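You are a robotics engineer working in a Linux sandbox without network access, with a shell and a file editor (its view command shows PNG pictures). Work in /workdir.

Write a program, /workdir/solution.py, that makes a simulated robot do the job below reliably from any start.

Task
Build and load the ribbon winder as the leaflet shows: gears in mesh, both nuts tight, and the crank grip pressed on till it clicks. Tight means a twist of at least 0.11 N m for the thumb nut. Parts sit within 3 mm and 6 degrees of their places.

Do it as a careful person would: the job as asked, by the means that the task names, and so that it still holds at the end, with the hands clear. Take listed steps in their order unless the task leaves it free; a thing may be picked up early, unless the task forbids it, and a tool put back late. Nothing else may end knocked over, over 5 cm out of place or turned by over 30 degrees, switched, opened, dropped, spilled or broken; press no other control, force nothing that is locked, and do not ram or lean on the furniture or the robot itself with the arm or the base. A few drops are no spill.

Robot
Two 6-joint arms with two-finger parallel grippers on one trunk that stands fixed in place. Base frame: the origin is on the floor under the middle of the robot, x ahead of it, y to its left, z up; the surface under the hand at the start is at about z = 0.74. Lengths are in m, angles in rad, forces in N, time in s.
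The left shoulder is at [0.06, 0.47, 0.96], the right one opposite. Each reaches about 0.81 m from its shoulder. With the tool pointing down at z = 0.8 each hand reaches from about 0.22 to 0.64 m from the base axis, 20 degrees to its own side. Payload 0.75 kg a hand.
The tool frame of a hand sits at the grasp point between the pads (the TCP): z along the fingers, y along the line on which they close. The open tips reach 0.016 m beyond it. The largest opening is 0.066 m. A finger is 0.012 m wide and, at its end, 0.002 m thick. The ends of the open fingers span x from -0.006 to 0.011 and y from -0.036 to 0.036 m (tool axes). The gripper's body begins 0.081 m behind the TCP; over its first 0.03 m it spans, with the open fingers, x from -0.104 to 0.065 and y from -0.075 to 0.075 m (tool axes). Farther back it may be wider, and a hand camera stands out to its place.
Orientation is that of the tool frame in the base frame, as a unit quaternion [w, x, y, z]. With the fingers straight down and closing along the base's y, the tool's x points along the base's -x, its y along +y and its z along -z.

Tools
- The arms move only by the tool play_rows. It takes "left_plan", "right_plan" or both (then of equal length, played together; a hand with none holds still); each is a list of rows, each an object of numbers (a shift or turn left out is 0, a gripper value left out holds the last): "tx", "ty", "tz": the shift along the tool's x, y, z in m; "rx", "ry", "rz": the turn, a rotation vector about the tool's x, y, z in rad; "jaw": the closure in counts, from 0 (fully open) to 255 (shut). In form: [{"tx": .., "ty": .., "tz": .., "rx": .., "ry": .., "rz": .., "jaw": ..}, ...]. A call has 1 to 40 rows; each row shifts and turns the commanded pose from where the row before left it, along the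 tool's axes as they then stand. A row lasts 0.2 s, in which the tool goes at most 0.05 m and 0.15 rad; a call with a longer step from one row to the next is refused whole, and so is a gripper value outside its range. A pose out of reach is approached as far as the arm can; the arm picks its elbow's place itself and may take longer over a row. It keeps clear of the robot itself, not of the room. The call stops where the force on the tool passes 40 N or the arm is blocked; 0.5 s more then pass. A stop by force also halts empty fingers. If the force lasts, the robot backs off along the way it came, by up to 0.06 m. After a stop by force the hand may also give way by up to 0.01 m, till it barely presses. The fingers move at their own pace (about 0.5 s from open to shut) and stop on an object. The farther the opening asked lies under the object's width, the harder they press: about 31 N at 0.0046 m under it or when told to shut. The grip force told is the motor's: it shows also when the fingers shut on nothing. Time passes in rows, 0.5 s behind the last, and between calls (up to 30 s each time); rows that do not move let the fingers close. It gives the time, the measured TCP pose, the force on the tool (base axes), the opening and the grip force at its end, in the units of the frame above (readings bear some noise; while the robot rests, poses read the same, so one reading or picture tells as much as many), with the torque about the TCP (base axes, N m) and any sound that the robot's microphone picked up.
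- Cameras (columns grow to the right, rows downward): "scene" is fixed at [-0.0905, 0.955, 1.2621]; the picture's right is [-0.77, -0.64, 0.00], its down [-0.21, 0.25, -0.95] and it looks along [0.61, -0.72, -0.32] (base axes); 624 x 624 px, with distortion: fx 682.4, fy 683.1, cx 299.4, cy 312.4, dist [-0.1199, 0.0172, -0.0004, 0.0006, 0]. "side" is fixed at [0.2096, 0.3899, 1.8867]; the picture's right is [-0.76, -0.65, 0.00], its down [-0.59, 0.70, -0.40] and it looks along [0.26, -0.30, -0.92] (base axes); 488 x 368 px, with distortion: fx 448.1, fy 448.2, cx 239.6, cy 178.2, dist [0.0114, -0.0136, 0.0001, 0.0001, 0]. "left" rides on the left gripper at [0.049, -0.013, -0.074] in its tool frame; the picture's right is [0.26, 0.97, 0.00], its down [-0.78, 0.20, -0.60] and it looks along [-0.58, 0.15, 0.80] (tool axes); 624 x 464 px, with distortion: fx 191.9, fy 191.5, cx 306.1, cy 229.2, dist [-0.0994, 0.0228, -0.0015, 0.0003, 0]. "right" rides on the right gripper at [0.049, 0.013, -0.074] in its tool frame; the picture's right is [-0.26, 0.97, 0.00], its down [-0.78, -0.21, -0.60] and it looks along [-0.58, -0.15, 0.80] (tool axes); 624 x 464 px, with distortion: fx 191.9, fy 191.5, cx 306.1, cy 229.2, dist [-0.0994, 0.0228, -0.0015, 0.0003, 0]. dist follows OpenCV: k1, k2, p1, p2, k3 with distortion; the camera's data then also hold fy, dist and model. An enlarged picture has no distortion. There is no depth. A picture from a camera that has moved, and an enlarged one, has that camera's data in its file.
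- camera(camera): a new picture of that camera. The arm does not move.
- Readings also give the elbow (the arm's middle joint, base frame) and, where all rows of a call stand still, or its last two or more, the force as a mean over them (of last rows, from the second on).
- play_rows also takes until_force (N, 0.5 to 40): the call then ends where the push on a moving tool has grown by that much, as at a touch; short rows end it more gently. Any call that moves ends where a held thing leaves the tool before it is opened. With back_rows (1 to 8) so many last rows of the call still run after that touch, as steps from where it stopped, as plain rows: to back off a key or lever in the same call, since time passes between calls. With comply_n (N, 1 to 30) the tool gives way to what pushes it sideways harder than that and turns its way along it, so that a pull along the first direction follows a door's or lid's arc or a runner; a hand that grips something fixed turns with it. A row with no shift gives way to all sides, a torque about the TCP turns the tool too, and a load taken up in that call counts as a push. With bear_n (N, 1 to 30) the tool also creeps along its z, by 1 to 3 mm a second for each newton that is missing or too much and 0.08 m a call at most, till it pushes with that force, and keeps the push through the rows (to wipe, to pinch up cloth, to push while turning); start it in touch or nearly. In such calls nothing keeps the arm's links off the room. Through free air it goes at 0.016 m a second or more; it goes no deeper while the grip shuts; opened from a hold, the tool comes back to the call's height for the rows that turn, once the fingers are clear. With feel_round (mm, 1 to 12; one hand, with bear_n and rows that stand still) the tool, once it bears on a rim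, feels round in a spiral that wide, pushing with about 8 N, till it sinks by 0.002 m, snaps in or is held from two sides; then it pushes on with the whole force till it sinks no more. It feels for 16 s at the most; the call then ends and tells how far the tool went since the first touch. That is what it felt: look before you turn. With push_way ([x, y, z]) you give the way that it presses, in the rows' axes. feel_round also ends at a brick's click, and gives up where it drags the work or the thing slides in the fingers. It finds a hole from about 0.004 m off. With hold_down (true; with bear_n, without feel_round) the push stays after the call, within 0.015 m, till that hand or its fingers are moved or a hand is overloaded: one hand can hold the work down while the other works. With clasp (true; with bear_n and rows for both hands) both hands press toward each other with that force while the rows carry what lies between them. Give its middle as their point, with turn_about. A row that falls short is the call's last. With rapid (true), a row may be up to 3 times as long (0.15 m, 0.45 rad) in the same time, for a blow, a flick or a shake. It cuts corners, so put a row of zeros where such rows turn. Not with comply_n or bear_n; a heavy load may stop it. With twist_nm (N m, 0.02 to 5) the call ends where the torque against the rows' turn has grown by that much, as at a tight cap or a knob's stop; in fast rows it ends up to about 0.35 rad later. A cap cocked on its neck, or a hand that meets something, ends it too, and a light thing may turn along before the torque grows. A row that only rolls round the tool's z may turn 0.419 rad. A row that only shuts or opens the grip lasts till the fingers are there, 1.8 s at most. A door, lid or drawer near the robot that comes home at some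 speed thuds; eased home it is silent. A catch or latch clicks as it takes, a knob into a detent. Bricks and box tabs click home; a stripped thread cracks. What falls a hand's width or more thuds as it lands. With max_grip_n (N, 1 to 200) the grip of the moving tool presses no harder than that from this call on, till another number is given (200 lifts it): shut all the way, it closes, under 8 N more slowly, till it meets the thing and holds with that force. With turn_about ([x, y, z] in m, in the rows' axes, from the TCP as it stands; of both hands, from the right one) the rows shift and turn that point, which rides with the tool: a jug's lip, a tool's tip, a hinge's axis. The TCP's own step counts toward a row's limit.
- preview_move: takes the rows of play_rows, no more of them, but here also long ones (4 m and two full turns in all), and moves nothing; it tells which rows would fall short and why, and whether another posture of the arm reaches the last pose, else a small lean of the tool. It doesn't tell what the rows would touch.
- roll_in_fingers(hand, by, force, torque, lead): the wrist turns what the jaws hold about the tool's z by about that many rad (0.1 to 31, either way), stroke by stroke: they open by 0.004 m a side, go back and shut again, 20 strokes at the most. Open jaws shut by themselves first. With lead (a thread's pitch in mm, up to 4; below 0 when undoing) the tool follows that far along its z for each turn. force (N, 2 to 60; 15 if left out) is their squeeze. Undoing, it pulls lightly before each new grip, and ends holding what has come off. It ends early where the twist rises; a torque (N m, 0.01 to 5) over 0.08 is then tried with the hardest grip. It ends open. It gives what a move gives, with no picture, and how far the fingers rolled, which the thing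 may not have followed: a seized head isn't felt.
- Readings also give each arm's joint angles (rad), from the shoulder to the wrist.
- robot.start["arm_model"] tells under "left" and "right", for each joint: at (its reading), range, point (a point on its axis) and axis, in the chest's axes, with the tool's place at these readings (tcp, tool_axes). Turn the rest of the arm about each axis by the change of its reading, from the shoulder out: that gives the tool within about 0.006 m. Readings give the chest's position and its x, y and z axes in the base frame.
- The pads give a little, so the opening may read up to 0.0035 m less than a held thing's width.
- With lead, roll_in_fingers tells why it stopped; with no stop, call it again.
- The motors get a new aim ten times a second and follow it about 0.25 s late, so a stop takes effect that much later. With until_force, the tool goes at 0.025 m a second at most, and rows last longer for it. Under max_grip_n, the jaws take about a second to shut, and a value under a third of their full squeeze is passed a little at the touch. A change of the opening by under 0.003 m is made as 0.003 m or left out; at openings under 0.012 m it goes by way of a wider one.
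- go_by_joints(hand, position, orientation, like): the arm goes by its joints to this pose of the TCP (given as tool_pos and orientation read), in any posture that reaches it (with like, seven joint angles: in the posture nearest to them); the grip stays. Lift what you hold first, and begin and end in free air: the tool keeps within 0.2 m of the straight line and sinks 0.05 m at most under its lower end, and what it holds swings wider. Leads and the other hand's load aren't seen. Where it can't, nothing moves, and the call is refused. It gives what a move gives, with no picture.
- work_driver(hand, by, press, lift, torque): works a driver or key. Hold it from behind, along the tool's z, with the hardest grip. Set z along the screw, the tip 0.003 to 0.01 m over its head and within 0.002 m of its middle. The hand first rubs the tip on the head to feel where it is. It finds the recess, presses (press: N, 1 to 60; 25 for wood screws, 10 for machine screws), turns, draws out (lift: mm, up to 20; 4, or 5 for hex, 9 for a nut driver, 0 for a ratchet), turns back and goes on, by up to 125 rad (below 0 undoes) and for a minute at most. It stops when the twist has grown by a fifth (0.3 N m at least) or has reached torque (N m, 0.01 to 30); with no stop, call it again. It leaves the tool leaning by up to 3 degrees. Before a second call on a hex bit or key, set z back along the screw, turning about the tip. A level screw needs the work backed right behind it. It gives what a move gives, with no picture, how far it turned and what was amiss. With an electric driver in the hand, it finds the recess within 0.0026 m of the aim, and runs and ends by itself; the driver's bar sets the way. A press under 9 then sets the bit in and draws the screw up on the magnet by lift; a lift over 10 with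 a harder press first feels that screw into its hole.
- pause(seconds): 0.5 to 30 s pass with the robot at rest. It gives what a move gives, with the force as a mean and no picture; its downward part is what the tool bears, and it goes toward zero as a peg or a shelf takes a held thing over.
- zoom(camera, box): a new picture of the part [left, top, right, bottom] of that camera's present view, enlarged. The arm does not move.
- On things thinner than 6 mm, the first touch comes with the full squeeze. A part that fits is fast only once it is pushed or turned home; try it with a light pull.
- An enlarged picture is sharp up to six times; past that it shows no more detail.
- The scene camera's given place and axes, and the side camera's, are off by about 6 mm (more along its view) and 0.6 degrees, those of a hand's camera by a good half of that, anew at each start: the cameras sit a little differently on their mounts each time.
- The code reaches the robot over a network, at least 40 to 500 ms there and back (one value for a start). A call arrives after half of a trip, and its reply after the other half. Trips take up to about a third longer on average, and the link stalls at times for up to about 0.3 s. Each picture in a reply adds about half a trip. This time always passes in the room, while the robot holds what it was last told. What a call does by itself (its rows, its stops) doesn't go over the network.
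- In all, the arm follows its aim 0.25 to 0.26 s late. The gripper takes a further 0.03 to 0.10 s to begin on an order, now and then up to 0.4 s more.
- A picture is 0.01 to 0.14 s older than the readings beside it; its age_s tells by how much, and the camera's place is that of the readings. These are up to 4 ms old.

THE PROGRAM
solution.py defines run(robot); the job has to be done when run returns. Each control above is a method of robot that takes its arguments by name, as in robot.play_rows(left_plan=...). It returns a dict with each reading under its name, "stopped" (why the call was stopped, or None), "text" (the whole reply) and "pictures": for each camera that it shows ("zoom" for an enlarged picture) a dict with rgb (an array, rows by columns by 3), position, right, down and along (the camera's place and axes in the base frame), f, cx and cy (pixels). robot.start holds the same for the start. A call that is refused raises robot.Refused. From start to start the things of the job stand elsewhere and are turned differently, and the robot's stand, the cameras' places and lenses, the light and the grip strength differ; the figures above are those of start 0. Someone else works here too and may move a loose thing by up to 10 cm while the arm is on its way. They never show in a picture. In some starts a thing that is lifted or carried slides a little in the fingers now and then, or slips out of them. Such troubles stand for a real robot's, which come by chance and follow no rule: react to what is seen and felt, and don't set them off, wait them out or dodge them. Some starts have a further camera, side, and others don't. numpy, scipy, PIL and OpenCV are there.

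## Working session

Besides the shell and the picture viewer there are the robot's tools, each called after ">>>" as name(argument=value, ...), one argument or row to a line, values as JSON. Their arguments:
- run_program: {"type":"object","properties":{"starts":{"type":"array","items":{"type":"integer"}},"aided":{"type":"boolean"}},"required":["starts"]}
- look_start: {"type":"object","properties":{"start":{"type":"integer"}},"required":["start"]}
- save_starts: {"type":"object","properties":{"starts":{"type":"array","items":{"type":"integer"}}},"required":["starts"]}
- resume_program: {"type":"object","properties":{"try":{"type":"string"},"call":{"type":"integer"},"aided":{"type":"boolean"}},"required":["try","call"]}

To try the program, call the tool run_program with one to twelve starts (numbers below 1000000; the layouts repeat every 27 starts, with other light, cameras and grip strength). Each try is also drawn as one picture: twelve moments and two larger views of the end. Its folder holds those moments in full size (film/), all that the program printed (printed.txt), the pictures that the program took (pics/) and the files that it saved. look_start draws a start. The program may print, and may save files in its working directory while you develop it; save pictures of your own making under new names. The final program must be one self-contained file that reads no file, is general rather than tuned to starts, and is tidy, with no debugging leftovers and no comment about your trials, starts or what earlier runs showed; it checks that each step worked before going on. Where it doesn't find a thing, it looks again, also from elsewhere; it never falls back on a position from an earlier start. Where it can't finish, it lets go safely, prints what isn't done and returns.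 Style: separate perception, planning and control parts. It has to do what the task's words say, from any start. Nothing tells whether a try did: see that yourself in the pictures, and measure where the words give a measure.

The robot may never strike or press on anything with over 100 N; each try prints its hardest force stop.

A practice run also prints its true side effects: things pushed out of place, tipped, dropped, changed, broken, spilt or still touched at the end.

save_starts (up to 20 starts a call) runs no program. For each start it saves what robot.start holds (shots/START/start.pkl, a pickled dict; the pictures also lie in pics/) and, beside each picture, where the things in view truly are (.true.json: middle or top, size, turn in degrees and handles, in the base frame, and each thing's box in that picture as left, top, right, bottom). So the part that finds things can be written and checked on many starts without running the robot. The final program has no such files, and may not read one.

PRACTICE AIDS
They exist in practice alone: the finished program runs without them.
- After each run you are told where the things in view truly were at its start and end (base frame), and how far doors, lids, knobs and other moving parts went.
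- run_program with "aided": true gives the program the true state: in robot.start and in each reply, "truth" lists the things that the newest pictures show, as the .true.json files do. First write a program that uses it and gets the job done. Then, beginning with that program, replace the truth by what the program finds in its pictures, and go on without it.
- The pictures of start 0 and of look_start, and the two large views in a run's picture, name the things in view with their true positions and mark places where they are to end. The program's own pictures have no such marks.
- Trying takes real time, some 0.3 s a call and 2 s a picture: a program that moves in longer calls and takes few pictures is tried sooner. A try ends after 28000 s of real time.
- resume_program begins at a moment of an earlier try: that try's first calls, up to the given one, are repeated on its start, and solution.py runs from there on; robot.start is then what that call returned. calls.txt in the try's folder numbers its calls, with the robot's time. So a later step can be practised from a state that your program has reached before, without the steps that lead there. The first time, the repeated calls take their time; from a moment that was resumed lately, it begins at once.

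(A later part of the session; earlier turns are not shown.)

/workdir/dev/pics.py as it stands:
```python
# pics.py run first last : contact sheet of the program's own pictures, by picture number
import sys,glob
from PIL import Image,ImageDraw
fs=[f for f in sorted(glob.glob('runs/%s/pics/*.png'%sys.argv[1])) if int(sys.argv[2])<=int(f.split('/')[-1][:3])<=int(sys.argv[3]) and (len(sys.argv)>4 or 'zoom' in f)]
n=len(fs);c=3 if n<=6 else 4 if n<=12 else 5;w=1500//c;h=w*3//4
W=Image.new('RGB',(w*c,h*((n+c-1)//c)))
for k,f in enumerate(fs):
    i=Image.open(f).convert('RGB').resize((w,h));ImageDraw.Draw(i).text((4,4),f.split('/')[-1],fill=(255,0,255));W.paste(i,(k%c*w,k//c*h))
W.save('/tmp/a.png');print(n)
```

>>> run_program(
  starts=[239,240,241,242,245,247,253,254,255,256,263,264],
)

```text
start 239: the program ran to its end; ended at 1153 s after 552 calls; force stops 0; side effects: none; picture: runs/064_start239/film.png
truly, at the start (base frame, m): winder base middle [0.531, 0.04, 0.783], turned -39.0 degrees; large gear middle [0.615, -0.205, 0.766], turned -90.0 degrees; small gear middle [0.62, -0.31, 0.763], turned -90.0 degrees; geared spindle middle [0.566, 0.255, 0.785], turned -167.0 degrees; empty core middle [0.495, 0.24, 0.766], turned -90.0 degrees; top flange middle [0.62, 0.345, 0.76], turned -90.0 degrees; supply roll middle [0.495, 0.345, 0.766], turned -90.0 degrees; thumb nut middle [0.415, -0.221, 0.749], turned 35.0 degrees; thumb nut middle [0.566, -0.293, 0.76], turned -147.0 degrees; crank grip middle [0.454, -0.094, 0.747], turned -161.0 degrees; gear board middle [0.555, -0.25, 0.747], turned -90.0 degrees; spool board middle [0.555, 0.29, 0.747], turned -90.0 degrees
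truly, at the end (base frame, m): winder base middle [0.363, -0.012, 0.783], turned -31.0 degrees; large gear middle [0.425, -0.049, 0.765], turned -89.0 degrees; small gear middle [0.384, -0.024, 0.762], turned 13.0 degrees; geared spindle middle [0.357, -0.008, 0.784], turned 165.0 degrees; empty core middle [0.357, -0.008, 0.79], turned -116.0 degrees; top flange middle [0.357, -0.008, 0.809], turned -128.0 degrees; supply roll middle [0.297, 0.028, 0.79], turned -145.0 degrees; thumb nut middle [0.425, -0.049, 0.784], turned -128.0 degrees; thumb nut middle [0.358, -0.008, 0.823], turned 40.0 degrees; crank grip middle [0.425, -0.07, 0.788], turned 43.0 degrees; hair clip box middle [0.31, -0.655, 0.756], turned -90.0 degrees; shipping label middle [0.415, -0.7, 0.815], turned -90.0 degrees; satin petal box middle [0.21, -0.655, 0.755], turned -91.0 degrees; label feeder middle [0.441, -0.7, 0.777], turned -90.0 degrees; spool board middle [0.555, 0.29, 0.747], turned -90.0 degrees; gear board middle [0.555, -0.25, 0.747], turned -90.0 degrees
The winder is built and loaded.

start 240: the program ran to its end; ended at 993 s after 572 calls; force stops 0; side effects: none; picture: runs/064_start240/film.png
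truly, at the start (base frame, m): winder base middle [0.539, 0.013, 0.783], turned -105.0 degrees; large gear middle [0.586, -0.195, 0.766], turned 0.0 degrees; small gear middle [0.542, -0.312, 0.763], turned -86.0 degrees; geared spindle middle [0.62, 0.229, 0.785], turned -95.0 degrees; empty core middle [0.495, 0.24, 0.766], turned -95.0 degrees; top flange middle [0.618, 0.316, 0.76], turned 141.0 degrees; supply roll middle [0.504, 0.344, 0.766], turned -95.0 degrees; thumb nut middle [0.405, -0.072, 0.747], turned -52.0 degrees; thumb nut middle [0.51, -0.23, 0.76], turned 15.0 degrees; crank grip middle [0.395, -0.246, 0.747], turned -172.0 degrees; gear board middle [0.538, -0.254, 0.747], turned -91.0 degrees; spool board middle [0.559, 0.284, 0.747], turned -95.0 degrees
truly, at the end (base frame, m): winder base middle [0.348, -0.027, 0.783], turned -99.0 degrees; large gear middle [0.336, -0.098, 0.765], turned 32.0 degrees; small gear middle [0.345, -0.05, 0.762], turned -44.0 degrees; geared spindle middle [0.349, -0.02, 0.784], turned -134.0 degrees; empty core middle [0.349, -0.019, 0.79], turned -134.0 degrees; top flange middle [0.349, -0.019, 0.809], turned 91.0 degrees; supply roll middle [0.361, 0.051, 0.79], turned -169.0 degrees; thumb nut middle [0.337, -0.098, 0.784], turned 113.0 degrees; thumb nut middle [0.349, -0.02, 0.823], turned -156.0 degrees; crank grip middle [0.355, -0.086, 0.788], turned 86.0 degrees; hair clip box middle [0.31, -0.655, 0.756], turned -90.0 degrees; shipping label middle [0.415, -0.7, 0.815], turned -90.0 degrees; satin petal box middle [0.21, -0.655, 0.755], turned -91.0 degrees; label feeder middle [0.441, -0.7, 0.777], turned -90.0 degrees; spool board middle [0.559, 0.284, 0.747], turned -95.0 degrees; gear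 board middle [0.538, -0.254, 0.747], turned -91.0 degrees
The winder is built and loaded.

start 241: the program ran to its end; ended at 895 s after 511 calls; force stops 0; side effects: none; picture: runs/064_start241/film.png
truly, at the start (base frame, m): winder base middle [0.51, 0.006, 0.783], turned -97.0 degrees; large gear middle [0.592, -0.299, 0.766], turned 85.0 degrees; small gear middle [0.521, -0.293, 0.763], turned 1.0 degrees; geared spindle middle [0.585, 0.226, 0.785], turned 86.0 degrees; empty core middle [0.495, 0.24, 0.766], turned -90.0 degrees; top flange middle [0.62, 0.345, 0.76], turned -90.0 degrees; supply roll middle [0.543, 0.323, 0.766], turned -85.0 degrees; thumb nut middle [0.603, 0.097, 0.747], turned -86.0 degrees; thumb nut middle [0.496, -0.247, 0.76], turned 92.0 degrees; crank grip middle [0.459, -0.404, 0.757], turned -111.0 degrees; gear board middle [0.527, -0.279, 0.747], turned -88.0 degrees
truly, at the end (base frame, m): winder base middle [0.375, -0.029, 0.783], turned -99.0 degrees; large gear middle [0.364, -0.101, 0.765], turned 103.0 degrees; small gear middle [0.371, -0.053, 0.762], turned 20.0 degrees; geared spindle middle [0.376, -0.022, 0.784], turned 53.0 degrees; empty core middle [0.376, -0.022, 0.79], turned -127.0 degrees; top flange middle [0.376, -0.023, 0.809], turned -139.0 degrees; supply roll middle [0.387, 0.048, 0.79], turned -159.0 degrees; thumb nut middle [0.376, -0.022, 0.823], turned 76.0 degrees; thumb nut middle [0.364, -0.1, 0.784], turned -91.0 degrees; crank grip middle [0.359, -0.08, 0.788], turned -11.0 degrees; hair clip box middle [0.31, -0.655, 0.756], turned -90.0 degrees; shipping label middle [0.415, -0.7, 0.815], turned -90.0 degrees; satin petal box middle [0.21, -0.655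, 0.755], turned -91.0 degrees; label feeder middle [0.441, -0.7, 0.777], turned -90.0 degrees; gear board middle [0.527, -0.279, 0.747], turned -88.0 degrees; spool board middle [0.555, 0.29, 0.747], turned -90.0 degrees
The winder is built and loaded.

start 242: the program ran to its end; ended at 1166 s after 538 calls; force stops 0; side effects: none; picture: runs/064_start242/film.png
truly, at the start (base frame, m): winder base middle [0.566, 0.048, 0.783], turned -159.0 degrees; large gear middle [0.605, -0.185, 0.766], turned -84.0 degrees; small gear middle [0.573, -0.273, 0.763], turned 136.0 degrees; geared spindle middle [0.619, 0.233, 0.785], turned -89.0 degrees; empty core middle [0.493, 0.246, 0.766], turned -97.0 degrees; top flange middle [0.618, 0.338, 0.76], turned -89.0 degrees; supply roll middle [0.523, 0.325, 0.766], turned 171.0 degrees; thumb nut middle [0.586, -0.404, 0.747], turned -92.0 degrees; thumb nut middle [0.514, -0.21, 0.76], turned -57.0 degrees; crank grip middle [0.699, -0.218, 0.747], turned 32.0 degrees; shipping label middle [0.415, -0.7, 0.815], turned -90.0 degrees; label feeder middle [0.441, -0.7, 0.777], turned -90.0 degrees; brown carton left top flap middle [0.405, -0.89, 0.748], turned to 0.0 degrees (shut 90.0, open 0.0); hair clip box middle [0.31, -0.655, 0.756], turned -90.0 degrees; brown carton left wall middle [0.32, -0.89, 0.748], turned to 2.0 degrees (shut 90.0, open 0.0); brown carton front top flap middle [0.409, -0.925, 0.742], turned to 0.0 degrees (shut 90.0, open 0.0)
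truly, at the end (base frame, m): winder base middle [0.407, -0.056, 0.783], turned -157.0 degrees; large gear middle [0.341, -0.084, 0.765], turned -62.0 degrees; small gear middle [0.386, -0.066, 0.762], turned 168.0 degrees; geared spindle middle [0.413, -0.054, 0.784], turned -104.0 degrees; empty core middle [0.413, -0.053, 0.79], turned -104.0 degrees; top flange middle [0.413, -0.053, 0.809], turned -126.0 degrees; supply roll middle [0.479, -0.026, 0.79], turned 145.0 degrees; thumb nut middle [0.413, -0.054, 0.823], turned 103.0 degrees; thumb nut middle [0.341, -0.084, 0.784], turned 130.0 degrees; crank grip middle [0.351, -0.103, 0.788], turned 79.0 degrees; hair clip box middle [0.31, -0.655, 0.756], turned -90.0 degrees; shipping label middle [0.415, -0.7, 0.815], turned -90.0 degrees; satin petal box middle [0.21, -0.655, 0.755], turned -91.0 degrees; label feeder middle [0.441, -0.7, 0.777], turned -90.0 degrees; spool board middle [0.554, 0.282, 0.747], turned -89.0 degrees; gear board middle [0.55, -0.237, 0.747], turned -84.0 degrees
truly, parts that move: brown carton left top flap turns from 90 (shut) to 0 (open) degrees: 0 at the start, 0 to 0 on the way, 0 at the end; brown carton left wall turns from 90 (shut) to 0 (open) degrees: 2 at the start, 2 to 2 on the way, 2 at the end; brown carton front top flap turns from 90 (shut) to 0 (open) degrees: 0 at the start, 0 to 0 on the way, 0 at the end
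The winder is built and loaded.

start 245: the program ran to its end; ended at 451 s after 216 calls; force stops 0; side effects: none; picture: runs/064_start245/film.png
truly, at the start (base frame, m): winder base middle [0.622, 0.029, 0.783], turned -21.0 degrees; large gear middle [0.665, -0.246, 0.766], turned 9.0 degrees; small gear middle [0.551, -0.308, 0.763], turned 156.0 degrees; geared spindle middle [0.67, 0.24, 0.785], turned -90.0 degrees; empty core middle [0.58, 0.264, 0.766], turned -107.0 degrees; top flange middle [0.626, 0.34, 0.76], turned -21.0 degrees; supply roll middle [0.545, 0.345, 0.766], turned -90.0 degrees; thumb nut middle [0.537, -0.41, 0.747], turned 39.0 degrees; thumb nut middle [0.571, -0.249, 0.76], turned -61.0 degrees; crank grip middle [0.689, -0.101, 0.754], turned 97.0 degrees; shipping label middle [0.465, -0.7, 0.815], turned -90.0 degrees; hair clip box middle [0.36, -0.655, 0.756], turned -90.0 degrees; satin petal box middle [0.26, -0.655, 0.755], turned -91.0 degrees; label feeder middle [0.491, -0.7, 0.777], turned -90.0 degrees; brown carton left wall middle [0.37, -0.89, 0.748], turned to 2.0 degrees (shut 90.0, open 0.0); brown carton left bottom flap middle [0.285, -0.89, 0.748], turned to 0.0 degrees (shut 90.0, open 0.0)
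truly, at the end (base frame, m): winder base middle [0.36, -0.029, 0.783], turned -14.0 degrees; large gear middle [0.437, -0.117, 0.756], turned 91.0 degrees; small gear middle [0.551, -0.308, 0.763], turned 156.0 degrees; geared spindle middle [0.67, 0.24, 0.785], turned -90.0 degrees; empty core middle [0.58, 0.264, 0.766], turned -107.0 degrees; top flange middle [0.626, 0.34, 0.76], turned -21.0 degrees; supply roll middle [0.545, 0.345, 0.766], turned -90.0 degrees; thumb nut middle [0.537, -0.41, 0.747], turned 39.0 degrees; thumb nut middle [0.571, -0.249, 0.76], turned -61.0 degrees; crank grip middle [0.689, -0.101, 0.754], turned 96.0 degrees; satin petal box middle [0.26, -0.655, 0.755], turned -91.0 degrees; hair clip box middle [0.36, -0.655, 0.756], turned -90.0 degrees; shipping label middle [0.465, -0.7, 0.815], turned -90.0 degrees; label feeder middle [0.491, -0.7, 0.777], turned -90.0 degrees; spool board middle [0.605, 0.29, 0.747], turned -90.0 degrees
truly, parts that move: brown carton left wall turns from 90 (shut) to 0 (open) degrees: 2 at the start, 2 to 2 on the way, 2 at the end; brown carton left bottom flap turns from 90 (shut) to 0 (open) degrees: 0 at the start, 0 to 0 on the way, 0 at the end
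large gear, attempt 1: the right arm stopped: stopped in row 8 (right hand): the held thing left the tool; the commanded pose is now the measured one
large gear, attempt 2: a thing lies out of reach
large gear, attempt 3: a thing lies out of reach
large gear, attempt 4: a thing lies out of reach
large gear, attempt 5: a thing lies out of reach
large gear, attempt 6: a thing lies out of reach
large gear, attempt 7: a thing lies out of reach
large gear, attempt 8: a thing lies out of reach
Stopped: the large gear could not be fitted.
Not done: large gear, small gear, geared spindle, empty core, top flange, spindle nut, crank nut, crank grip, supply roll.

start 247: the program ran to its end; ended at 979 s after 533 calls; force stops 0; side effects: none; picture: runs/064_start247/film.png
truly, at the start (base frame, m): winder base middle [0.527, 0.068, 0.783], turned 170.0 degrees; large gear middle [0.611, -0.187, 0.766], turned -90.0 degrees; small gear middle [0.556, -0.274, 0.763], turned 94.0 degrees; geared spindle middle [0.568, 0.232, 0.785], turned 149.0 degrees; empty core middle [0.495, 0.24, 0.766], turned -90.0 degrees; top flange middle [0.62, 0.345, 0.76], turned -90.0 degrees; supply roll middle [0.54, 0.338, 0.766], turned 12.0 degrees; thumb nut middle [0.554, -0.12, 0.76], turned -55.0 degrees; thumb nut middle [0.492, -0.192, 0.76], turned 151.0 degrees; crank grip middle [0.637, -0.075, 0.747], turned 152.0 degrees; spool board middle [0.555, 0.29, 0.747], turned -90.0 degrees; gear board middle [0.551, -0.232, 0.747], turned -90.0 degrees
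truly, at the end (base frame, m): winder base middle [0.386, -0.045, 0.783], turned -179.0 degrees; large gear middle [0.314, -0.047, 0.765], turned -81.0 degrees; small gear middle [0.362, -0.046, 0.762], turned 95.0 degrees; geared spindle middle [0.393, -0.045, 0.784], turned 123.0 degrees; empty core middle [0.393, -0.045, 0.79], turned -168.0 degrees; top flange middle [0.393, -0.044, 0.809], turned -142.0 degrees; supply roll middle [0.465, -0.044, 0.79], turned 14.0 degrees; thumb nut middle [0.314, -0.047, 0.784], turned 125.0 degrees; thumb nut middle [0.393, -0.045, 0.823], turned -35.0 degrees; crank grip middle [0.317, -0.068, 0.788], turned -9.0 degrees; hair clip box middle [0.31, -0.655, 0.756], turned -90.0 degrees; shipping label middle [0.415, -0.7, 0.815], turned -90.0 degrees; satin petal box middle [0.21, -0.655, 0.755], turned -91.0 degrees; label feeder middle [0.441, -0.7, 0.777], turned -90.0 degrees; spool board middle [0.555, 0.29, 0.747], turned -90.0 degrees; gear board middle [0.551, -0.232, 0.747], turned -90.0 degrees
The winder is built and loaded.

start 253: the program ran to its end; ended at 1120 s after 554 calls; force stops 0; side effects: none; picture: runs/064_start253/film.png
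truly, at the start (base frame, m): winder base middle [0.546, 0.014, 0.783], turned 108.0 degrees; large gear middle [0.582, -0.212, 0.766], turned 95.0 degrees; small gear middle [0.62, -0.31, 0.763], turned -90.0 degrees; geared spindle middle [0.612, 0.234, 0.785], turned -98.0 degrees; empty core middle [0.531, 0.241, 0.766], turned 65.0 degrees; top flange middle [0.591, 0.341, 0.76], turned 50.0 degrees; supply roll middle [0.502, 0.355, 0.766], turned -98.0 degrees; thumb nut middle [0.467, -0.374, 0.75], turned -133.0 degrees; thumb nut middle [0.53, -0.287, 0.76], turned 176.0 degrees; crank grip middle [0.702, -0.385, 0.747], turned 121.0 degrees; shipping label middle [0.415, -0.7, 0.815], turned -90.0 degrees; hair clip box middle [0.31, -0.655, 0.756], turned -90.0 degrees; label feeder middle [0.441, -0.7, 0.777], turned -90.0 degrees; satin petal box middle [0.21, -0.655, 0.755], turned -91.0 degrees; brown carton left wall middle [0.32, -0.89, 0.748], turned to 2.0 degrees (shut 90.0, open 0.0); brown carton left top flap middle [0.405, -0.89, 0.748], turned to 0.0 degrees (shut 90.0, open 0.0)
truly, at the end (base frame, m): winder base middle [0.277, -0.045, 0.783], turned 82.0 degrees; large gear middle [0.287, 0.026, 0.765], turned 123.0 degrees; small gear middle [0.281, -0.021, 0.762], turned -34.0 degrees; geared spindle middle [0.276, -0.052, 0.784], turned -122.0 degrees; empty core middle [0.277, -0.052, 0.79], turned 29.0 degrees; top flange middle [0.276, -0.052, 0.809], turned 17.0 degrees; supply roll middle [0.267, -0.122, 0.79], turned -149.0 degrees; thumb nut middle [0.287, 0.027, 0.784], turned 5.0 degrees; thumb nut middle [0.277, -0.051, 0.823], turned 13.0 degrees; crank grip middle [0.276, 0.044, 0.788], turned -54.0 degrees; hair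 clip box middle [0.31, -0.655, 0.756], turned -90.0 degrees; shipping label middle [0.415, -0.7, 0.815], turned -90.0 degrees; satin petal box middle [0.21, -0.655, 0.755], turned -91.0 degrees; label feeder middle [0.441, -0.7, 0.777], turned -90.0 degrees; spool board middle [0.554, 0.292, 0.747], turned -98.0 degrees; gear board middle [0.555, -0.25, 0.747], turned -90.0 degrees
truly, parts that move: brown carton left wall turns from 90 (shut) to 0 (open) degrees: 2 at the start, 2 to 2 on the way, 2 at the end; brown carton left top flap turns from 90 (shut) to 0 (open) degrees: 0 at the start, 0 to 0 on the way, 0 at the end
The winder is built and loaded.

start 254: the program ran to its end; ended at 1184 s after 639 calls; force stops 0; side effects: none; picture: runs/064_start254/film.png
truly, at the start (base frame, m): winder base middle [0.513, -0.033, 0.783], turned -166.0 degrees; large gear middle [0.61, -0.197, 0.766], turned -91.0 degrees; small gear middle [0.496, -0.278, 0.763], turned -76.0 degrees; geared spindle middle [0.565, 0.225, 0.785], turned 85.0 degrees; empty core middle [0.497, 0.236, 0.766], turned -88.0 degrees; top flange middle [0.618, 0.346, 0.76], turned -88.0 degrees; supply roll middle [0.514, 0.33, 0.766], turned -60.0 degrees; thumb nut middle [0.438, 0.104, 0.747], turned 78.0 degrees; thumb nut middle [0.531, -0.208, 0.76], turned -57.0 degrees; crank grip middle [0.526, -0.383, 0.747], turned 145.0 degrees; gear board middle [0.55, -0.241, 0.747], turned -91.0 degrees; spool board middle [0.555, 0.288, 0.747], turned -88.0 degrees
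truly, at the end (base frame, m): winder base middle [0.395, -0.025, 0.783], turned -170.0 degrees; large gear middle [0.324, -0.038, 0.765], turned -71.0 degrees; small gear middle [0.371, -0.029, 0.762], turned -79.0 degrees; geared spindle middle [0.402, -0.024, 0.784], turned 55.0 degrees; empty core middle [0.402, -0.025, 0.79], turned -107.0 degrees; top flange middle [0.402, -0.024, 0.809], turned -124.0 degrees; supply roll middle [0.472, -0.012, 0.79], turned -93.0 degrees; thumb nut middle [0.324, -0.038, 0.784], turned -151.0 degrees; thumb nut middle [0.402, -0.024, 0.823], turned 108.0 degrees; crank grip middle [0.331, -0.058, 0.788], turned -37.0 degrees; hair clip box middle [0.31, -0.655, 0.756], turned -90.0 degrees; shipping label middle [0.415, -0.7, 0.815], turned -90.0 degrees; satin petal box middle [0.21, -0.655, 0.755], turned -91.0 degrees; label feeder middle [0.441, -0.7, 0.777], turned -90.0 degrees; spool board middle [0.555, 0.288, 0.747], turned -88.0 degrees; gear board middle [0.55, -0.241, 0.747], turned -91.0 degrees
spindle nut, attempt 1: the right arm stopped: stopped in row 7 (right hand): the held thing left the tool; the commanded pose is now the measured one
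crank grip, attempt 1: the crank grip does not click
The winder is built and loaded.

start 255: the program ran to its end; ended at 993 s after 524 calls; force stops 0; side effects: none; picture: runs/064_start255/film.png
truly, at the start (base frame, m): winder base middle [0.591, -0.077, 0.783], turned 41.0 degrees; large gear middle [0.663, -0.319, 0.766], turned -2.0 degrees; small gear middle [0.554, -0.389, 0.763], turned 103.0 degrees; geared spindle middle [0.633, 0.126, 0.785], turned 134.0 degrees; empty core middle [0.545, 0.14, 0.766], turned -90.0 degrees; top flange middle [0.656, 0.223, 0.76], turned 17.0 degrees; supply roll middle [0.57, 0.238, 0.766], turned 163.0 degrees; thumb nut middle [0.531, -0.246, 0.76], turned 74.0 degrees; thumb nut middle [0.623, -0.398, 0.76], turned -33.0 degrees; crank grip middle [0.501, -0.316, 0.761], turned -126.0 degrees; spool board middle [0.605, 0.19, 0.747], turned -90.0 degrees
truly, at the end (base frame, m): winder base middle [0.372, -0.107, 0.783], turned 35.0 degrees; large gear middle [0.431, -0.066, 0.765], turned 53.0 degrees; small gear middle [0.392, -0.093, 0.762], turned 133.0 degrees; geared spindle middle [0.367, -0.111, 0.784], turned 118.0 degrees; empty core middle [0.367, -0.111, 0.79], turned -127.0 degrees; top flange middle [0.367, -0.11, 0.809], turned -19.0 degrees; supply roll middle [0.309, -0.151, 0.79], turned 102.0 degrees; thumb nut middle [0.367, -0.111, 0.823], turned -106.0 degrees; thumb nut middle [0.431, -0.066, 0.784], turned 156.0 degrees; crank grip middle [0.444, -0.049, 0.788], turned -34.0 degrees; hair clip box middle [0.36, -0.755, 0.756], turned -90.0 degrees; satin petal box middle [0.26, -0.755, 0.755], turned -91.0 degrees; gear board middle [0.614, -0.346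, 0.747], turned -96.0 degrees; shipping label middle [0.465, -0.8, 0.815], turned -90.0 degrees
The winder is built and loaded.

start 256: the program ran to its end; ended at 853 s after 487 calls; force stops 0; side effects: none; picture: runs/064_start256/film.png
truly, at the start (base frame, m): winder base middle [0.571, -0.068, 0.783], turned -114.0 degrees; large gear middle [0.607, -0.294, 0.766], turned -132.0 degrees; small gear middle [0.602, -0.399, 0.763], turned 84.0 degrees; geared spindle middle [0.62, 0.14, 0.785], turned -90.0 degrees; empty core middle [0.495, 0.14, 0.766], turned -90.0 degrees; top flange middle [0.62, 0.245, 0.76], turned -90.0 degrees; supply roll middle [0.514, 0.226, 0.766], turned 131.0 degrees; thumb nut middle [0.674, -0.382, 0.76], turned -28.0 degrees; thumb nut middle [0.55, -0.364, 0.76], turned -86.0 degrees; crank grip middle [0.583, -0.501, 0.747], turned 163.0 degrees; gear board middle [0.568, -0.349, 0.747], turned -93.0 degrees; spool board middle [0.555, 0.19, 0.747], turned -90.0 degrees
truly, at the end (base frame, m): winder base middle [0.441, -0.09, 0.783], turned -114.0 degrees; large gear middle [0.411, -0.156, 0.765], turned -110.0 degrees; small gear middle [0.431, -0.112, 0.762], turned 110.0 degrees; geared spindle middle [0.444, -0.084, 0.784], turned -103.0 degrees; empty core middle [0.444, -0.085, 0.79], turned -147.0 degrees; top flange middle [0.444, -0.084, 0.809], turned -102.0 degrees; supply roll middle [0.473, -0.02, 0.79], turned 29.0 degrees; thumb nut middle [0.443, -0.084, 0.823], turned -174.0 degrees; thumb nut middle [0.411, -0.156, 0.784], turned 88.0 degrees; crank grip middle [0.404, -0.176, 0.788], turned 118.0 degrees; gear board middle [0.568, -0.349, 0.747], turned -93.0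 degrees; hair clip box middle [0.31, -0.755, 0.756], turned -90.0 degrees; satin petal box middle [0.21, -0.755, 0.755], turned -91.0 degrees; shipping label middle [0.415, -0.8, 0.815], turned -90.0 degrees; label feeder middle [0.441, -0.8, 0.777], turned -90.0 degrees
The winder is built and loaded.

start 263: the program ran to its end; ended at 943 s after 540 calls; force stops 0; side effects: none; picture: runs/064_start263/film.png
truly, at the start (base frame, m): winder base middle [0.572, 0.018, 0.783], turned -109.0 degrees; large gear middle [0.589, -0.194, 0.766], turned 83.0 degrees; small gear middle [0.523, -0.293, 0.763], turned -169.0 degrees; geared spindle middle [0.609, 0.228, 0.785], turned -33.0 degrees; empty core middle [0.495, 0.24, 0.766], turned -90.0 degrees; top flange middle [0.62, 0.345, 0.76], turned -90.0 degrees; supply roll middle [0.516, 0.314, 0.766], turned -9.0 degrees; thumb nut middle [0.425, -0.389, 0.747], turned -58.0 degrees; thumb nut middle [0.582, -0.276, 0.76], turned 123.0 degrees; crank grip middle [0.731, -0.321, 0.747], turned -43.0 degrees; gear board middle [0.557, -0.239, 0.747], turned -89.0 degrees; spool board middle [0.555, 0.29, 0.747], turned -90.0 degrees
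truly, at the end (base frame, m): winder base middle [0.377, -0.038, 0.783], turned -124.0 degrees; large gear middle [0.337, -0.098, 0.765], turned 102.0 degrees; small gear middle [0.363, -0.058, 0.762], turned -122.0 degrees; geared spindle middle [0.381, -0.033, 0.784], turned -58.0 degrees; empty core middle [0.381, -0.033, 0.79], turned -115.0 degrees; top flange middle [0.381, -0.033, 0.809], turned -140.0 degrees; supply roll middle [0.421, 0.026, 0.79], turned -97.0 degrees; thumb nut middle [0.381, -0.032, 0.823], turned 127.0 degrees; thumb nut middle [0.337, -0.098, 0.784], turned -56.0 degrees; crank grip middle [0.332, -0.077, 0.788], turned -65.0 degrees; hair clip box middle [0.31, -0.655, 0.756], turned -90.0 degrees; shipping label middle [0.415, -0.7, 0.815], turned -90.0 degrees; satin petal box middle [0.21, -0.655, 0.755], turned -91.0 degrees; label feeder middle [0.441, -0.7, 0.777], turned -90.0 degrees; spool board middle [0.555, 0.29, 0.747], turned -90.0 degrees; gear board middle [0.557, -0.239, 0.747], turned -89.0 degrees
large gear, attempt 1: the right arm stopped: stopped in row 10 (right hand): the held thing left the tool; the commanded pose is now the measured one
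The winder is built and loaded.

start 264: the program ran to its end; ended at 1090 s after 586 calls; force stops 0; side effects: none; picture: runs/064_start264/film.png
truly, at the start (base frame, m): winder base middle [0.58, -0.012, 0.783], turned -43.0 degrees; large gear middle [0.559, -0.242, 0.766], turned -54.0 degrees; small gear middle [0.613, -0.364, 0.763], turned -89.0 degrees; geared spindle middle [0.62, 0.19, 0.785], turned -90.0 degrees; empty core middle [0.495, 0.19, 0.766], turned -90.0 degrees; top flange middle [0.619, 0.26, 0.76], turned -89.0 degrees; supply roll middle [0.531, 0.28, 0.766], turned -65.0 degrees; thumb nut middle [0.407, -0.293, 0.749], turned 111.0 degrees; thumb nut middle [0.549, -0.329, 0.76], turned -153.0 degrees; crank grip middle [0.428, -0.247, 0.761], turned 76.0 degrees; gear board middle [0.547, -0.305, 0.747], turned -89.0 degrees
truly, at the end (base frame, m): winder base middle [0.386, -0.066, 0.783], turned -20.0 degrees; large gear middle [0.454, -0.091, 0.765], turned -23.0 degrees; small gear middle [0.408, -0.074, 0.762], turned -71.0 degrees; geared spindle middle [0.379, -0.064, 0.784], turned -158.0 degrees; empty core middle [0.38, -0.065, 0.79], turned -177.0 degrees; top flange middle [0.38, -0.064, 0.809], turned -151.0 degrees; supply roll middle [0.313, -0.039, 0.79], turned -108.0 degrees; thumb nut middle [0.454, -0.091, 0.784], turned -44.0 degrees; thumb nut middle [0.38, -0.064, 0.823], turned 53.0 degrees; crank grip middle [0.473, -0.099, 0.788], turned -45.0 degrees; hair clip box middle [0.31, -0.705, 0.756], turned -90.0 degrees; satin petal box middle [0.21, -0.705, 0.755], turned -91.0 degrees; shipping label middle [0.415, -0.75, 0.815], turned -90.0 degrees; gear board middle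 [0.547, -0.305, 0.747], turned -89.0 degrees; label feeder middle [0.441, -0.75, 0.777], turned -90.0 degrees; spool board middle [0.555, 0.24, 0.747], turned -90.0 degrees
crank grip, attempt 1: the crank grip does not click
The winder is built and loaded.
```

```bash
cd /workdir; cut -c1-200 runs/064_start245/notes.txt | head -50; for k in 254 264; do grep -B22 -A30 "trouble the crank grip" runs/064_start$k/notes.txt | cut -c1-150 | grep -v "press 0"; done
```

```text
30 found <662.9 -253.3 751.1 y-151 l0.2> <547.9 -315.1 751.4 y0 l0.1> <673.5 233.0 750.5 y-0 l0.1> <583.8 257.9 751.0 y-0 l0.1> <630.3 333.4 750.7 y0 l0.0> <569.3 -255.8 750.9 y-0 l0.0> <533.4 -416.4 
30 state survey
33 base 0.72 <621.3 21.5 738.7 y-22 l0.3> (-0.2 0.2 0.0|-1.2 -0.7 1.6)
37 gap 0.0053
52 base 0.68 <491.0 -9.2 737.6 y-15 l0.0>
55 base 0.7 <491.1 -8.9 737.7 y-15 l0.2> (-0.1 0.1 0.3|0.1 0.3 0.1)
61 gap 0.0056
75 base 0.74 <359.9 -34.6 738.7 y-15 l0.3>
78 examine large gear 0.61 <660.5 -253.6 752.0 y-1 l0.2>
86 take large gear (0.1 -0.3 0.0|1.1 -0.2 1.9) 0.022 0.038 <659.1 -254.2 783.9 y-157 l160.2>
88 gap 0.0205
91 held large gear 0.62 <428.6 -53.5 835.6 y20 l0.6>
92 base 0.84 <359.7 -33.7 738.7 y-15 l0.3> (-0.2 0.2 -0.2|-0.2 0.9 0.0)
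93 trouble the right arm stopped: stopped in row 8 (right hand): the held thing left the tool; the commanded pose is now the measured one
97 base 0.72 <359.4 -34.4 738.6 y-15 l0.2>
100 base 0.8 <359.3 -34.3 738.2 y-15 l0.4> (-0.4 0.2 -0.3|-0.1 0.1 -0.4)
100 check large gear 0.09 <429.6 -52.9 780.0 y-143 l0.6> <0.3 0.3 28.7 y-128 l0.3>
118 examine large gear 0.23 <502.8 358.3 780.9 y-175 l68.9>
136 examine large gear 0.29 <400.4 -89.2 775.3 y-177 l113.3>
154 examine large gear 0.29 <600.6 276.4 800.5 y-145 l90.1>
172 examine large gear 0.39 <399.6 -89.6 774.8 y-159 l130.5>
189 examine large gear 0.32 <452.9 -134.0 757.1 y-144 l70.0>
203 trouble a thing lies out of reach
205 base 0.76 <359.9 -34.1 738.6 y-15 l0.1>
205 trouble a thing lies out of reach
207 base 0.75 <359.8 -34.4 738.6 y-15 l0.2>
207 trouble a thing lies out of reach
209 base 0.75 <359.5 -34.4 738.5 y-15 l0.1>
209 trouble a thing lies out of reach
211 base 0.74 <359.7 -34.4 738.6 y-15 l0.2>
211 trouble a thing lies out of reach
213 base 0.75 <359.7 -34.2 738.7 y-15 l0.2>
213 trouble a thing lies out of reach
215 base 0.73 <359.4 -34.5 738.5 y-15 l0.2>
215 trouble a thing lies out of reach
463 take crank grip (0.1 0.3 0.1|-2.0 -0.1 -1.7) 0.014 0.03 <520.9 -400.3 757.8 y-117 l135.8>
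465 gap 0.0133
468 held crank grip 0.77 <377.7 -141.4 766.3 y169 l1.8>
477 examine crank grip 0.68 <378.8 -140.6 737.7 y0 l0.3>
486 take crank grip (0.1 0.0 0.1|-0.5 0.7 -0.1) 0.014 0.03 <381.0 -137.8 787.3 y-132 l179.7>
488 gap 0.0138
491 held crank grip 0.77 <330.3 -65.1 841.2 y10 l0.5>
492 base 0.69 <398.0 -28.8 739.1 y-170 l0.5> (0.1 0.2 -0.2|-0.0 -0.5 1.1)
494 held crank grip 0.73 <328.1 -65.3 792.4 y10 l0.7>
494 base 0.62 <397.7 -28.2 738.6 y-170 l0.7> (-0.1 -0.2 0.0|-0.3 0.6 -0.6)
503 offer [0.3 0.1 2.9]
505 entry -7.591 [0.1 0.7 -0.7]
507 press 4 (-0.0 -0.1 0.1|-0.5 -1.1 -0.8) [1.3 2.1 6.3] 
509 press 7 (-1.0 0.4 0.1|-1.5 -1.9 -7.1) [0.2 1.1 6.9] 
511 press 9 (-1.1 0.4 0.1|-1.3 -3.1 -4.6) [0.2 0.2 13.7] 
513 press 11 (-0.8 0.4 0.4|-1.1 -3.2 -1.7) [-4.4 -8.6 16.6] 
515 press 13 (-0.8 0.4 0.4|-1.4 -3.7 -1.2) [-0.3 -0.8 21.7] 
516 trouble the crank grip does not click
518 held crank grip 0.51 <333.5 -60.2 755.1 y10 l12.6>
520 held crank grip 0.59 <379.1 -139.1 755.2 y0 l4.3>
532 base 0.64 <398.3 -28.1 738.4 y-170 l0.2>
535 base 0.54 <397.0 -27.8 737.5 y-170 l0.6> (0.0 0.4 0.1|-1.3 0.3 -0.9)
537 base 0.53 <397.8 -28.1 737.8 y-170 l0.6> (-0.5 -0.4 0.2|0.8 -0.3 0.3)
537 check large gear <326.7 -41.0 751.1 y-78 l0.6>
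540 examine crank grip 0.95 <377.2 -138.1 744.7 y30 l87.6>
543 examine crank grip 0.92 <375.9 -138.4 742.9 y124 l88.6>
551 take crank grip (-0.0 0.1 0.6|-2.0 1.4 -0.3) 0.014 0.03 <339.4 -160.3 756.0 y-148 l136.4>
553 gap 0.0138
556 held crank grip 0.75 <363.8 -117.2 768.4 y146 l4.9>
568 examine crank grip 0.74 <376.0 -138.2 737.5 y0 l0.3>
575 take crank grip (-0.1 0.1 0.2|-1.5 2.1 0.3) 0.014 0.03 <378.2 -135.4 787.1 y-132 l179.7>
577 gap 0.0136
580 held crank grip 0.76 <328.7 -64.6 836.9 y11 l0.4>
581 base 0.68 <397.4 -29.0 738.8 y-170 l0.6> (0.1 0.1 -0.2|-0.4 -0.9 1.1)
583 held crank grip 0.72 <332.5 -66.5 794.2 y10 l0.7>
583 base 0.66 <397.9 -28.7 737.5 y-170 l0.5> (0.1 0.0 0.0|0.5 0.3 -1.4)
591 offer [-0.7 0.0 1.6]
593 entry -6.87 [2.0 1.9 -0.4]
595 press 4 (0.1 -0.2 0.1|0.3 -0.3 -0.7) [-2.0 -2.2 5.0] 
597 press 7 (-1.0 0.6 0.1|-2.3 -2.9 -8.0) [0.6 0.9 6.1] 
599 press 9 (-0.7 0.5 0.0|-1.9 -2.9 -5.6) [1.1 3.4 11.9] 
601 press 11 (-0.4 0.3 0.1|-1.4 -2.9 -3.8) [-1.3 -0.8 13.8] 
603 press 13 (-0.5 0.4 0.4|-1.4 -3.2 -1.9) [-1.8 -3.3 19.7] snap
450 take crank grip (0.2 -0.1 0.1|-0.2 0.6 -1.6) 0.014 0.03 <425.3 -264.5 768.7 y81 l141.4>
452 gap 0.0136
456 held crank grip 0.7 <479.3 -247.9 772.9 y109 l3.2>
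468 examine crank grip 0.85 <481.2 -259.8 753.5 y-0 l0.1>
474 take crank grip (-0.3 0.2 0.1|0.3 -0.6 -0.9) 0.014 0.03 <482.2 -259.4 803.5 y-156 l169.9>
476 gap 0.0136
479 held crank grip 0.82 <474.9 -89.1 839.0 y16 l0.6>
480 base 0.67 <385.9 -63.4 741.4 y-20 l0.2> (-0.0 -0.1 -0.1|-0.8 0.1 1.3)
482 held crank grip 0.78 <474.8 -89.0 795.7 y16 l0.5>
482 base 0.68 <386.4 -62.7 740.8 y-20 l0.3> (-0.1 0.3 -0.1|0.5 0.6 -0.6)
487 offer [-0.1 -0.6 3.7]
489 entry -5.845 [-2.1 -2.7 -0.9]
491 press 4 (-0.3 0.1 0.1|-0.3 -1.2 -0.5) [-1.4 -2.0 4.1] 
493 press 7 (-0.2 0.1 0.1|-0.1 -1.7 -2.3) [3.8 4.2 11.5] 
495 press 9 (-0.4 0.0 0.1|-0.7 -2.2 -3.7) [4.0 3.6 13.2] 
497 press 11 (-0.3 0.2 -0.1|0.2 -1.1 -3.1) [4.3 3.7 12.5] 
499 press 13 (0.0 -0.3 -0.4|1.5 -1.2 -2.9) [3.7 3.3 12.4] 
500 trouble the crank grip does not click
502 held crank grip 0.39 <479.7 -89.8 757.5 y16 l2.7>
504 held crank grip 0.58 <480.4 -260.6 781.0 y-0 l1.0>
517 base 0.74 <386.1 -63.3 740.7 y-20 l0.4>
520 base 0.69 <385.9 -62.7 740.0 y-20 l0.3> (0.2 0.2 0.3|-0.3 0.6 -0.7)
522 base 0.63 <386.7 -63.1 740.3 y-20 l0.5> (-0.5 0.2 -0.3|0.8 -0.4 0.4)
522 check large gear <454.7 -87.8 753.6 y-14 l0.5>
525 examine crank grip 0.84 <481.1 -259.4 753.5 y-0 l0.1>
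529 take crank grip (0.1 0.0 -0.1|0.1 -0.2 -0.7) 0.014 0.03 <482.1 -259.0 803.5 y-156 l169.9>
531 gap 0.0136
534 held crank grip 0.83 <476.3 -94.7 841.7 y16 l0.3>
535 base 0.67 <386.1 -63.1 741.0 y-20 l0.3> (0.2 -0.2 0.0|-0.5 0.0 0.6)
537 held crank grip 0.79 <473.3 -95.5 794.0 y16 l0.8>
537 base 0.73 <386.3 -63.4 740.2 y-20 l0.4> (-0.2 0.1 0.1|0.1 -0.4 -0.8)
544 offer [0.4 -1.0 1.6]
546 entry -3.637 [-0.9 -1.6 -0.3]
547 felt -11.98 [4.3 4.9 3.0]
549 press 4 (-0.0 -0.1 -1.6|0.6 -0.7 -0.5) [-1.2 -3.1 6.1] 
551 press 7 (-0.8 0.1 -1.6|0.5 -2.6 -7.3) [4.9 2.7 9.3] snap
554 done crank grip 1031
554 state crank_grip
558 examine supply roll 0.77 <528.4 284.6 752.5 y0 l0.1>
566 take supply roll (-0.2 -0.0 0.0|0.4 0.8 -0.1) 0.057 0.073 <529.3 284.1 782.4 y156 l170.1>
568 gap 0.056
571 held supply roll 0.74 <319.7 -34.1 845.1 y-44 l1.2>
572 base 0.77 <385.6 -61.9 740.9 y-19 l0.2> (0.2 0.2 0.4|-0.7 1.5 0.8)
574 held supply roll 0.74 <314.7 -35.5 819.6 y-44 l0.8>
574 base 0.75 <385.8 -62.8 741.1 y-20 l0.3> (0.1 -0.4 -0.1|0.3 -0.9 0.2)
575 offer [0.3 -0.5 3.8]
```

```bash
cd /workdir && for f in runs/0[456]*/notes.txt; do echo -n "${f:5:13} "; awk '/ entry /{e=$3} / press [0-9]/&&$3>=4{s=$0; sub(/.*\|/,"",s); split(s,a,/[ )\]\[]+/); if($3==4) printf " || e%.0f ",e; printf "%s:%s/%.0f%s ",$3,a[3],a[6],($0~/snap|click/?"*":"")}' $f; echo; done | grep "||"; python dev/pics.py 064_start245 92 205 all
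```

```text
041_start12/n  || e-9 4:-0.5/5 7:-1.8/12* 
041_start13/n  || e-7 4:-0.2/4 7:-2.8/10* 
041_start14/n  || e-4 4:-0.4/8 7:-4.2/9* 
041_start15/n  || e-9 4:-0.4/9 7:-1.7/12* 
042_start1/no  || e-7 4:-0.8/6 7:-1.9/15* 
042_start17/n  || e-6 4:-2.0/5 7:-3.0/12* 
042_start18/n  || e-3 4:-2.0/5 7:-5.9/5* 
042_start19/n  || e-7 4:-0.5/7 7:-1.8/13* 
045_start110/  || e-3 4:-1.8/5 7:-2.4/11* 
045_start112/  || e-6 4:-0.4/6 7:-2.4/11* 
045_start114/  || e-7 4:-0.9/6 7:-2.3/12* 
045_start115/  || e-2 4:-1.2/6 7:-1.8/13 9:-1.1/16* 
045_start118/  || e-6 4:-0.7/7 7:-2.1/11* 
045_start120/  || e-8 4:-0.8/7 7:-2.9/11* 
046_start121/  || e-7 4:-0.2/4 7:-1.8/11* 
046_start123/  || e-6 4:-0.9/4 7:-3.6/10* 
046_start142/  || e-7 4:-0.8/5 7:-2.2/10* 
049_start26/n  || e-8 4:-0.3/7 7:-1.8/12* 
052_start29/n  || e-7 4:-0.4/6 7:-3.3/11* 
052_start31/n  || e-7 4:-0.8/5 7:-2.0/8* 
052_start37/n  || e-8 4:-0.8/5 7:-2.9/14* 
052_start43/n  || e-9 4:-1.8/4 7:-3.5/9 9:-7.1/8 11:-4.3/12 13:-2.4/20  || e-2 4:-0.5/9 7:-2.8/12* 
052_start47/n  || e-9 4:-0.4/6 7:-1.4/11* 
052_start49/n  || e-6 4:-1.2/6 7:-1.6/14* 
052_start52/n  || e-2 4:-1.7/5 7:-1.8/12* 
053_start53/n  || e-7 4:-0.4/5 7:-6.5/6 9:-7.1/11 11:-5.4/12* 
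054_start26/n  || e-6 4:-0.3/4 7:-1.9/11* 
055_start53/n  || e-6 4:-1.0/4 7:-4.3/6* 
057_start217/  || e-5 4:-1.1/4 7:-3.2/11* 
057_start218/  || e-3 4:-1.0/4 7:-2.8/13 9:-1.8/12* 
057_start220/  || e-7 4:-0.2/5 7:-1.9/11* 
057_start226/  || e-3 4:-1.7/4 7:-3.1/12* 
062_start228/  || e-2 4:-1.8/7 7:-8.7/9* 
062_start229/  || e-6 4:-0.4/3 7:-2.2/10* 
062_start230/  || e-6 4:-2.2/3 7:-2.4/12* 
062_start231/  || e-8 4:-0.4/6 7:-2.3/9* 
062_start232/  || e-4 4:-0.1/9 7:-0.6/12 9:-10.6/7 11:-2.3/17* 
062_start233/  || e-7 4:-0.3/10 7:-1.9/12* 
062_start234/  || e-7 4:-0.1/6 7:-1.7/13* 
062_start235/  || e-2 4:-0.4/8 7:-2.1/11* 
062_start236/  || e-7 4:-1.4/15 7:-0.2/21 9:-0.2/24 11:-0.2/26 13:-0.2/27  || e-6 4:-0.1/5 7:-1.9/11* 
062_start237/  || e-7 4:-0.6/5 7:-2.6/10* 
062_start238/  || e-7 4:-0.5/8 7:-1.3/14* 
064_start239/  || e-7 4:-0.8/5 7:-2.6/14* 
064_start240/  || e-6 4:-0.4/6 7:-5.1/9 9:-0.2/18 11:-6.2/10* 
064_start241/  || e-4 4:-1.0/6 7:-1.8/13* 
064_start242/  || e-8 4:-0.3/6 7:-2.1/12* 
064_start247/  || e-7 4:-0.7/5 7:-2.9/10* 
064_start253/  || e-5 4:-1.0/5 7:-2.9/12* 
064_start254/  || e-8 4:-0.8/6 7:-7.1/7 9:-4.6/14 11:-1.7/17 13:-1.2/22  || e-7 4:-0.7/5 7:-8.0/6 9:-5.6/12 11:-3.8/14 13:-1.9/20* 
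064_start255/  || e-7 4:-0.6/4 7:-1.7/11* 
064_start256/  || e-6 4:-0.4/5 7:-3.7/10* 
064_start263/  || e-7 4:-0.7/4 7:-1.9/9* 
064_start264/  || e-6 4:-0.5/4 7:-2.3/12 9:-3.7/13 11:-3.1/12 13:-2.9/12  || e-4 4:-0.5/6 7:-7.3/9* 
37
```

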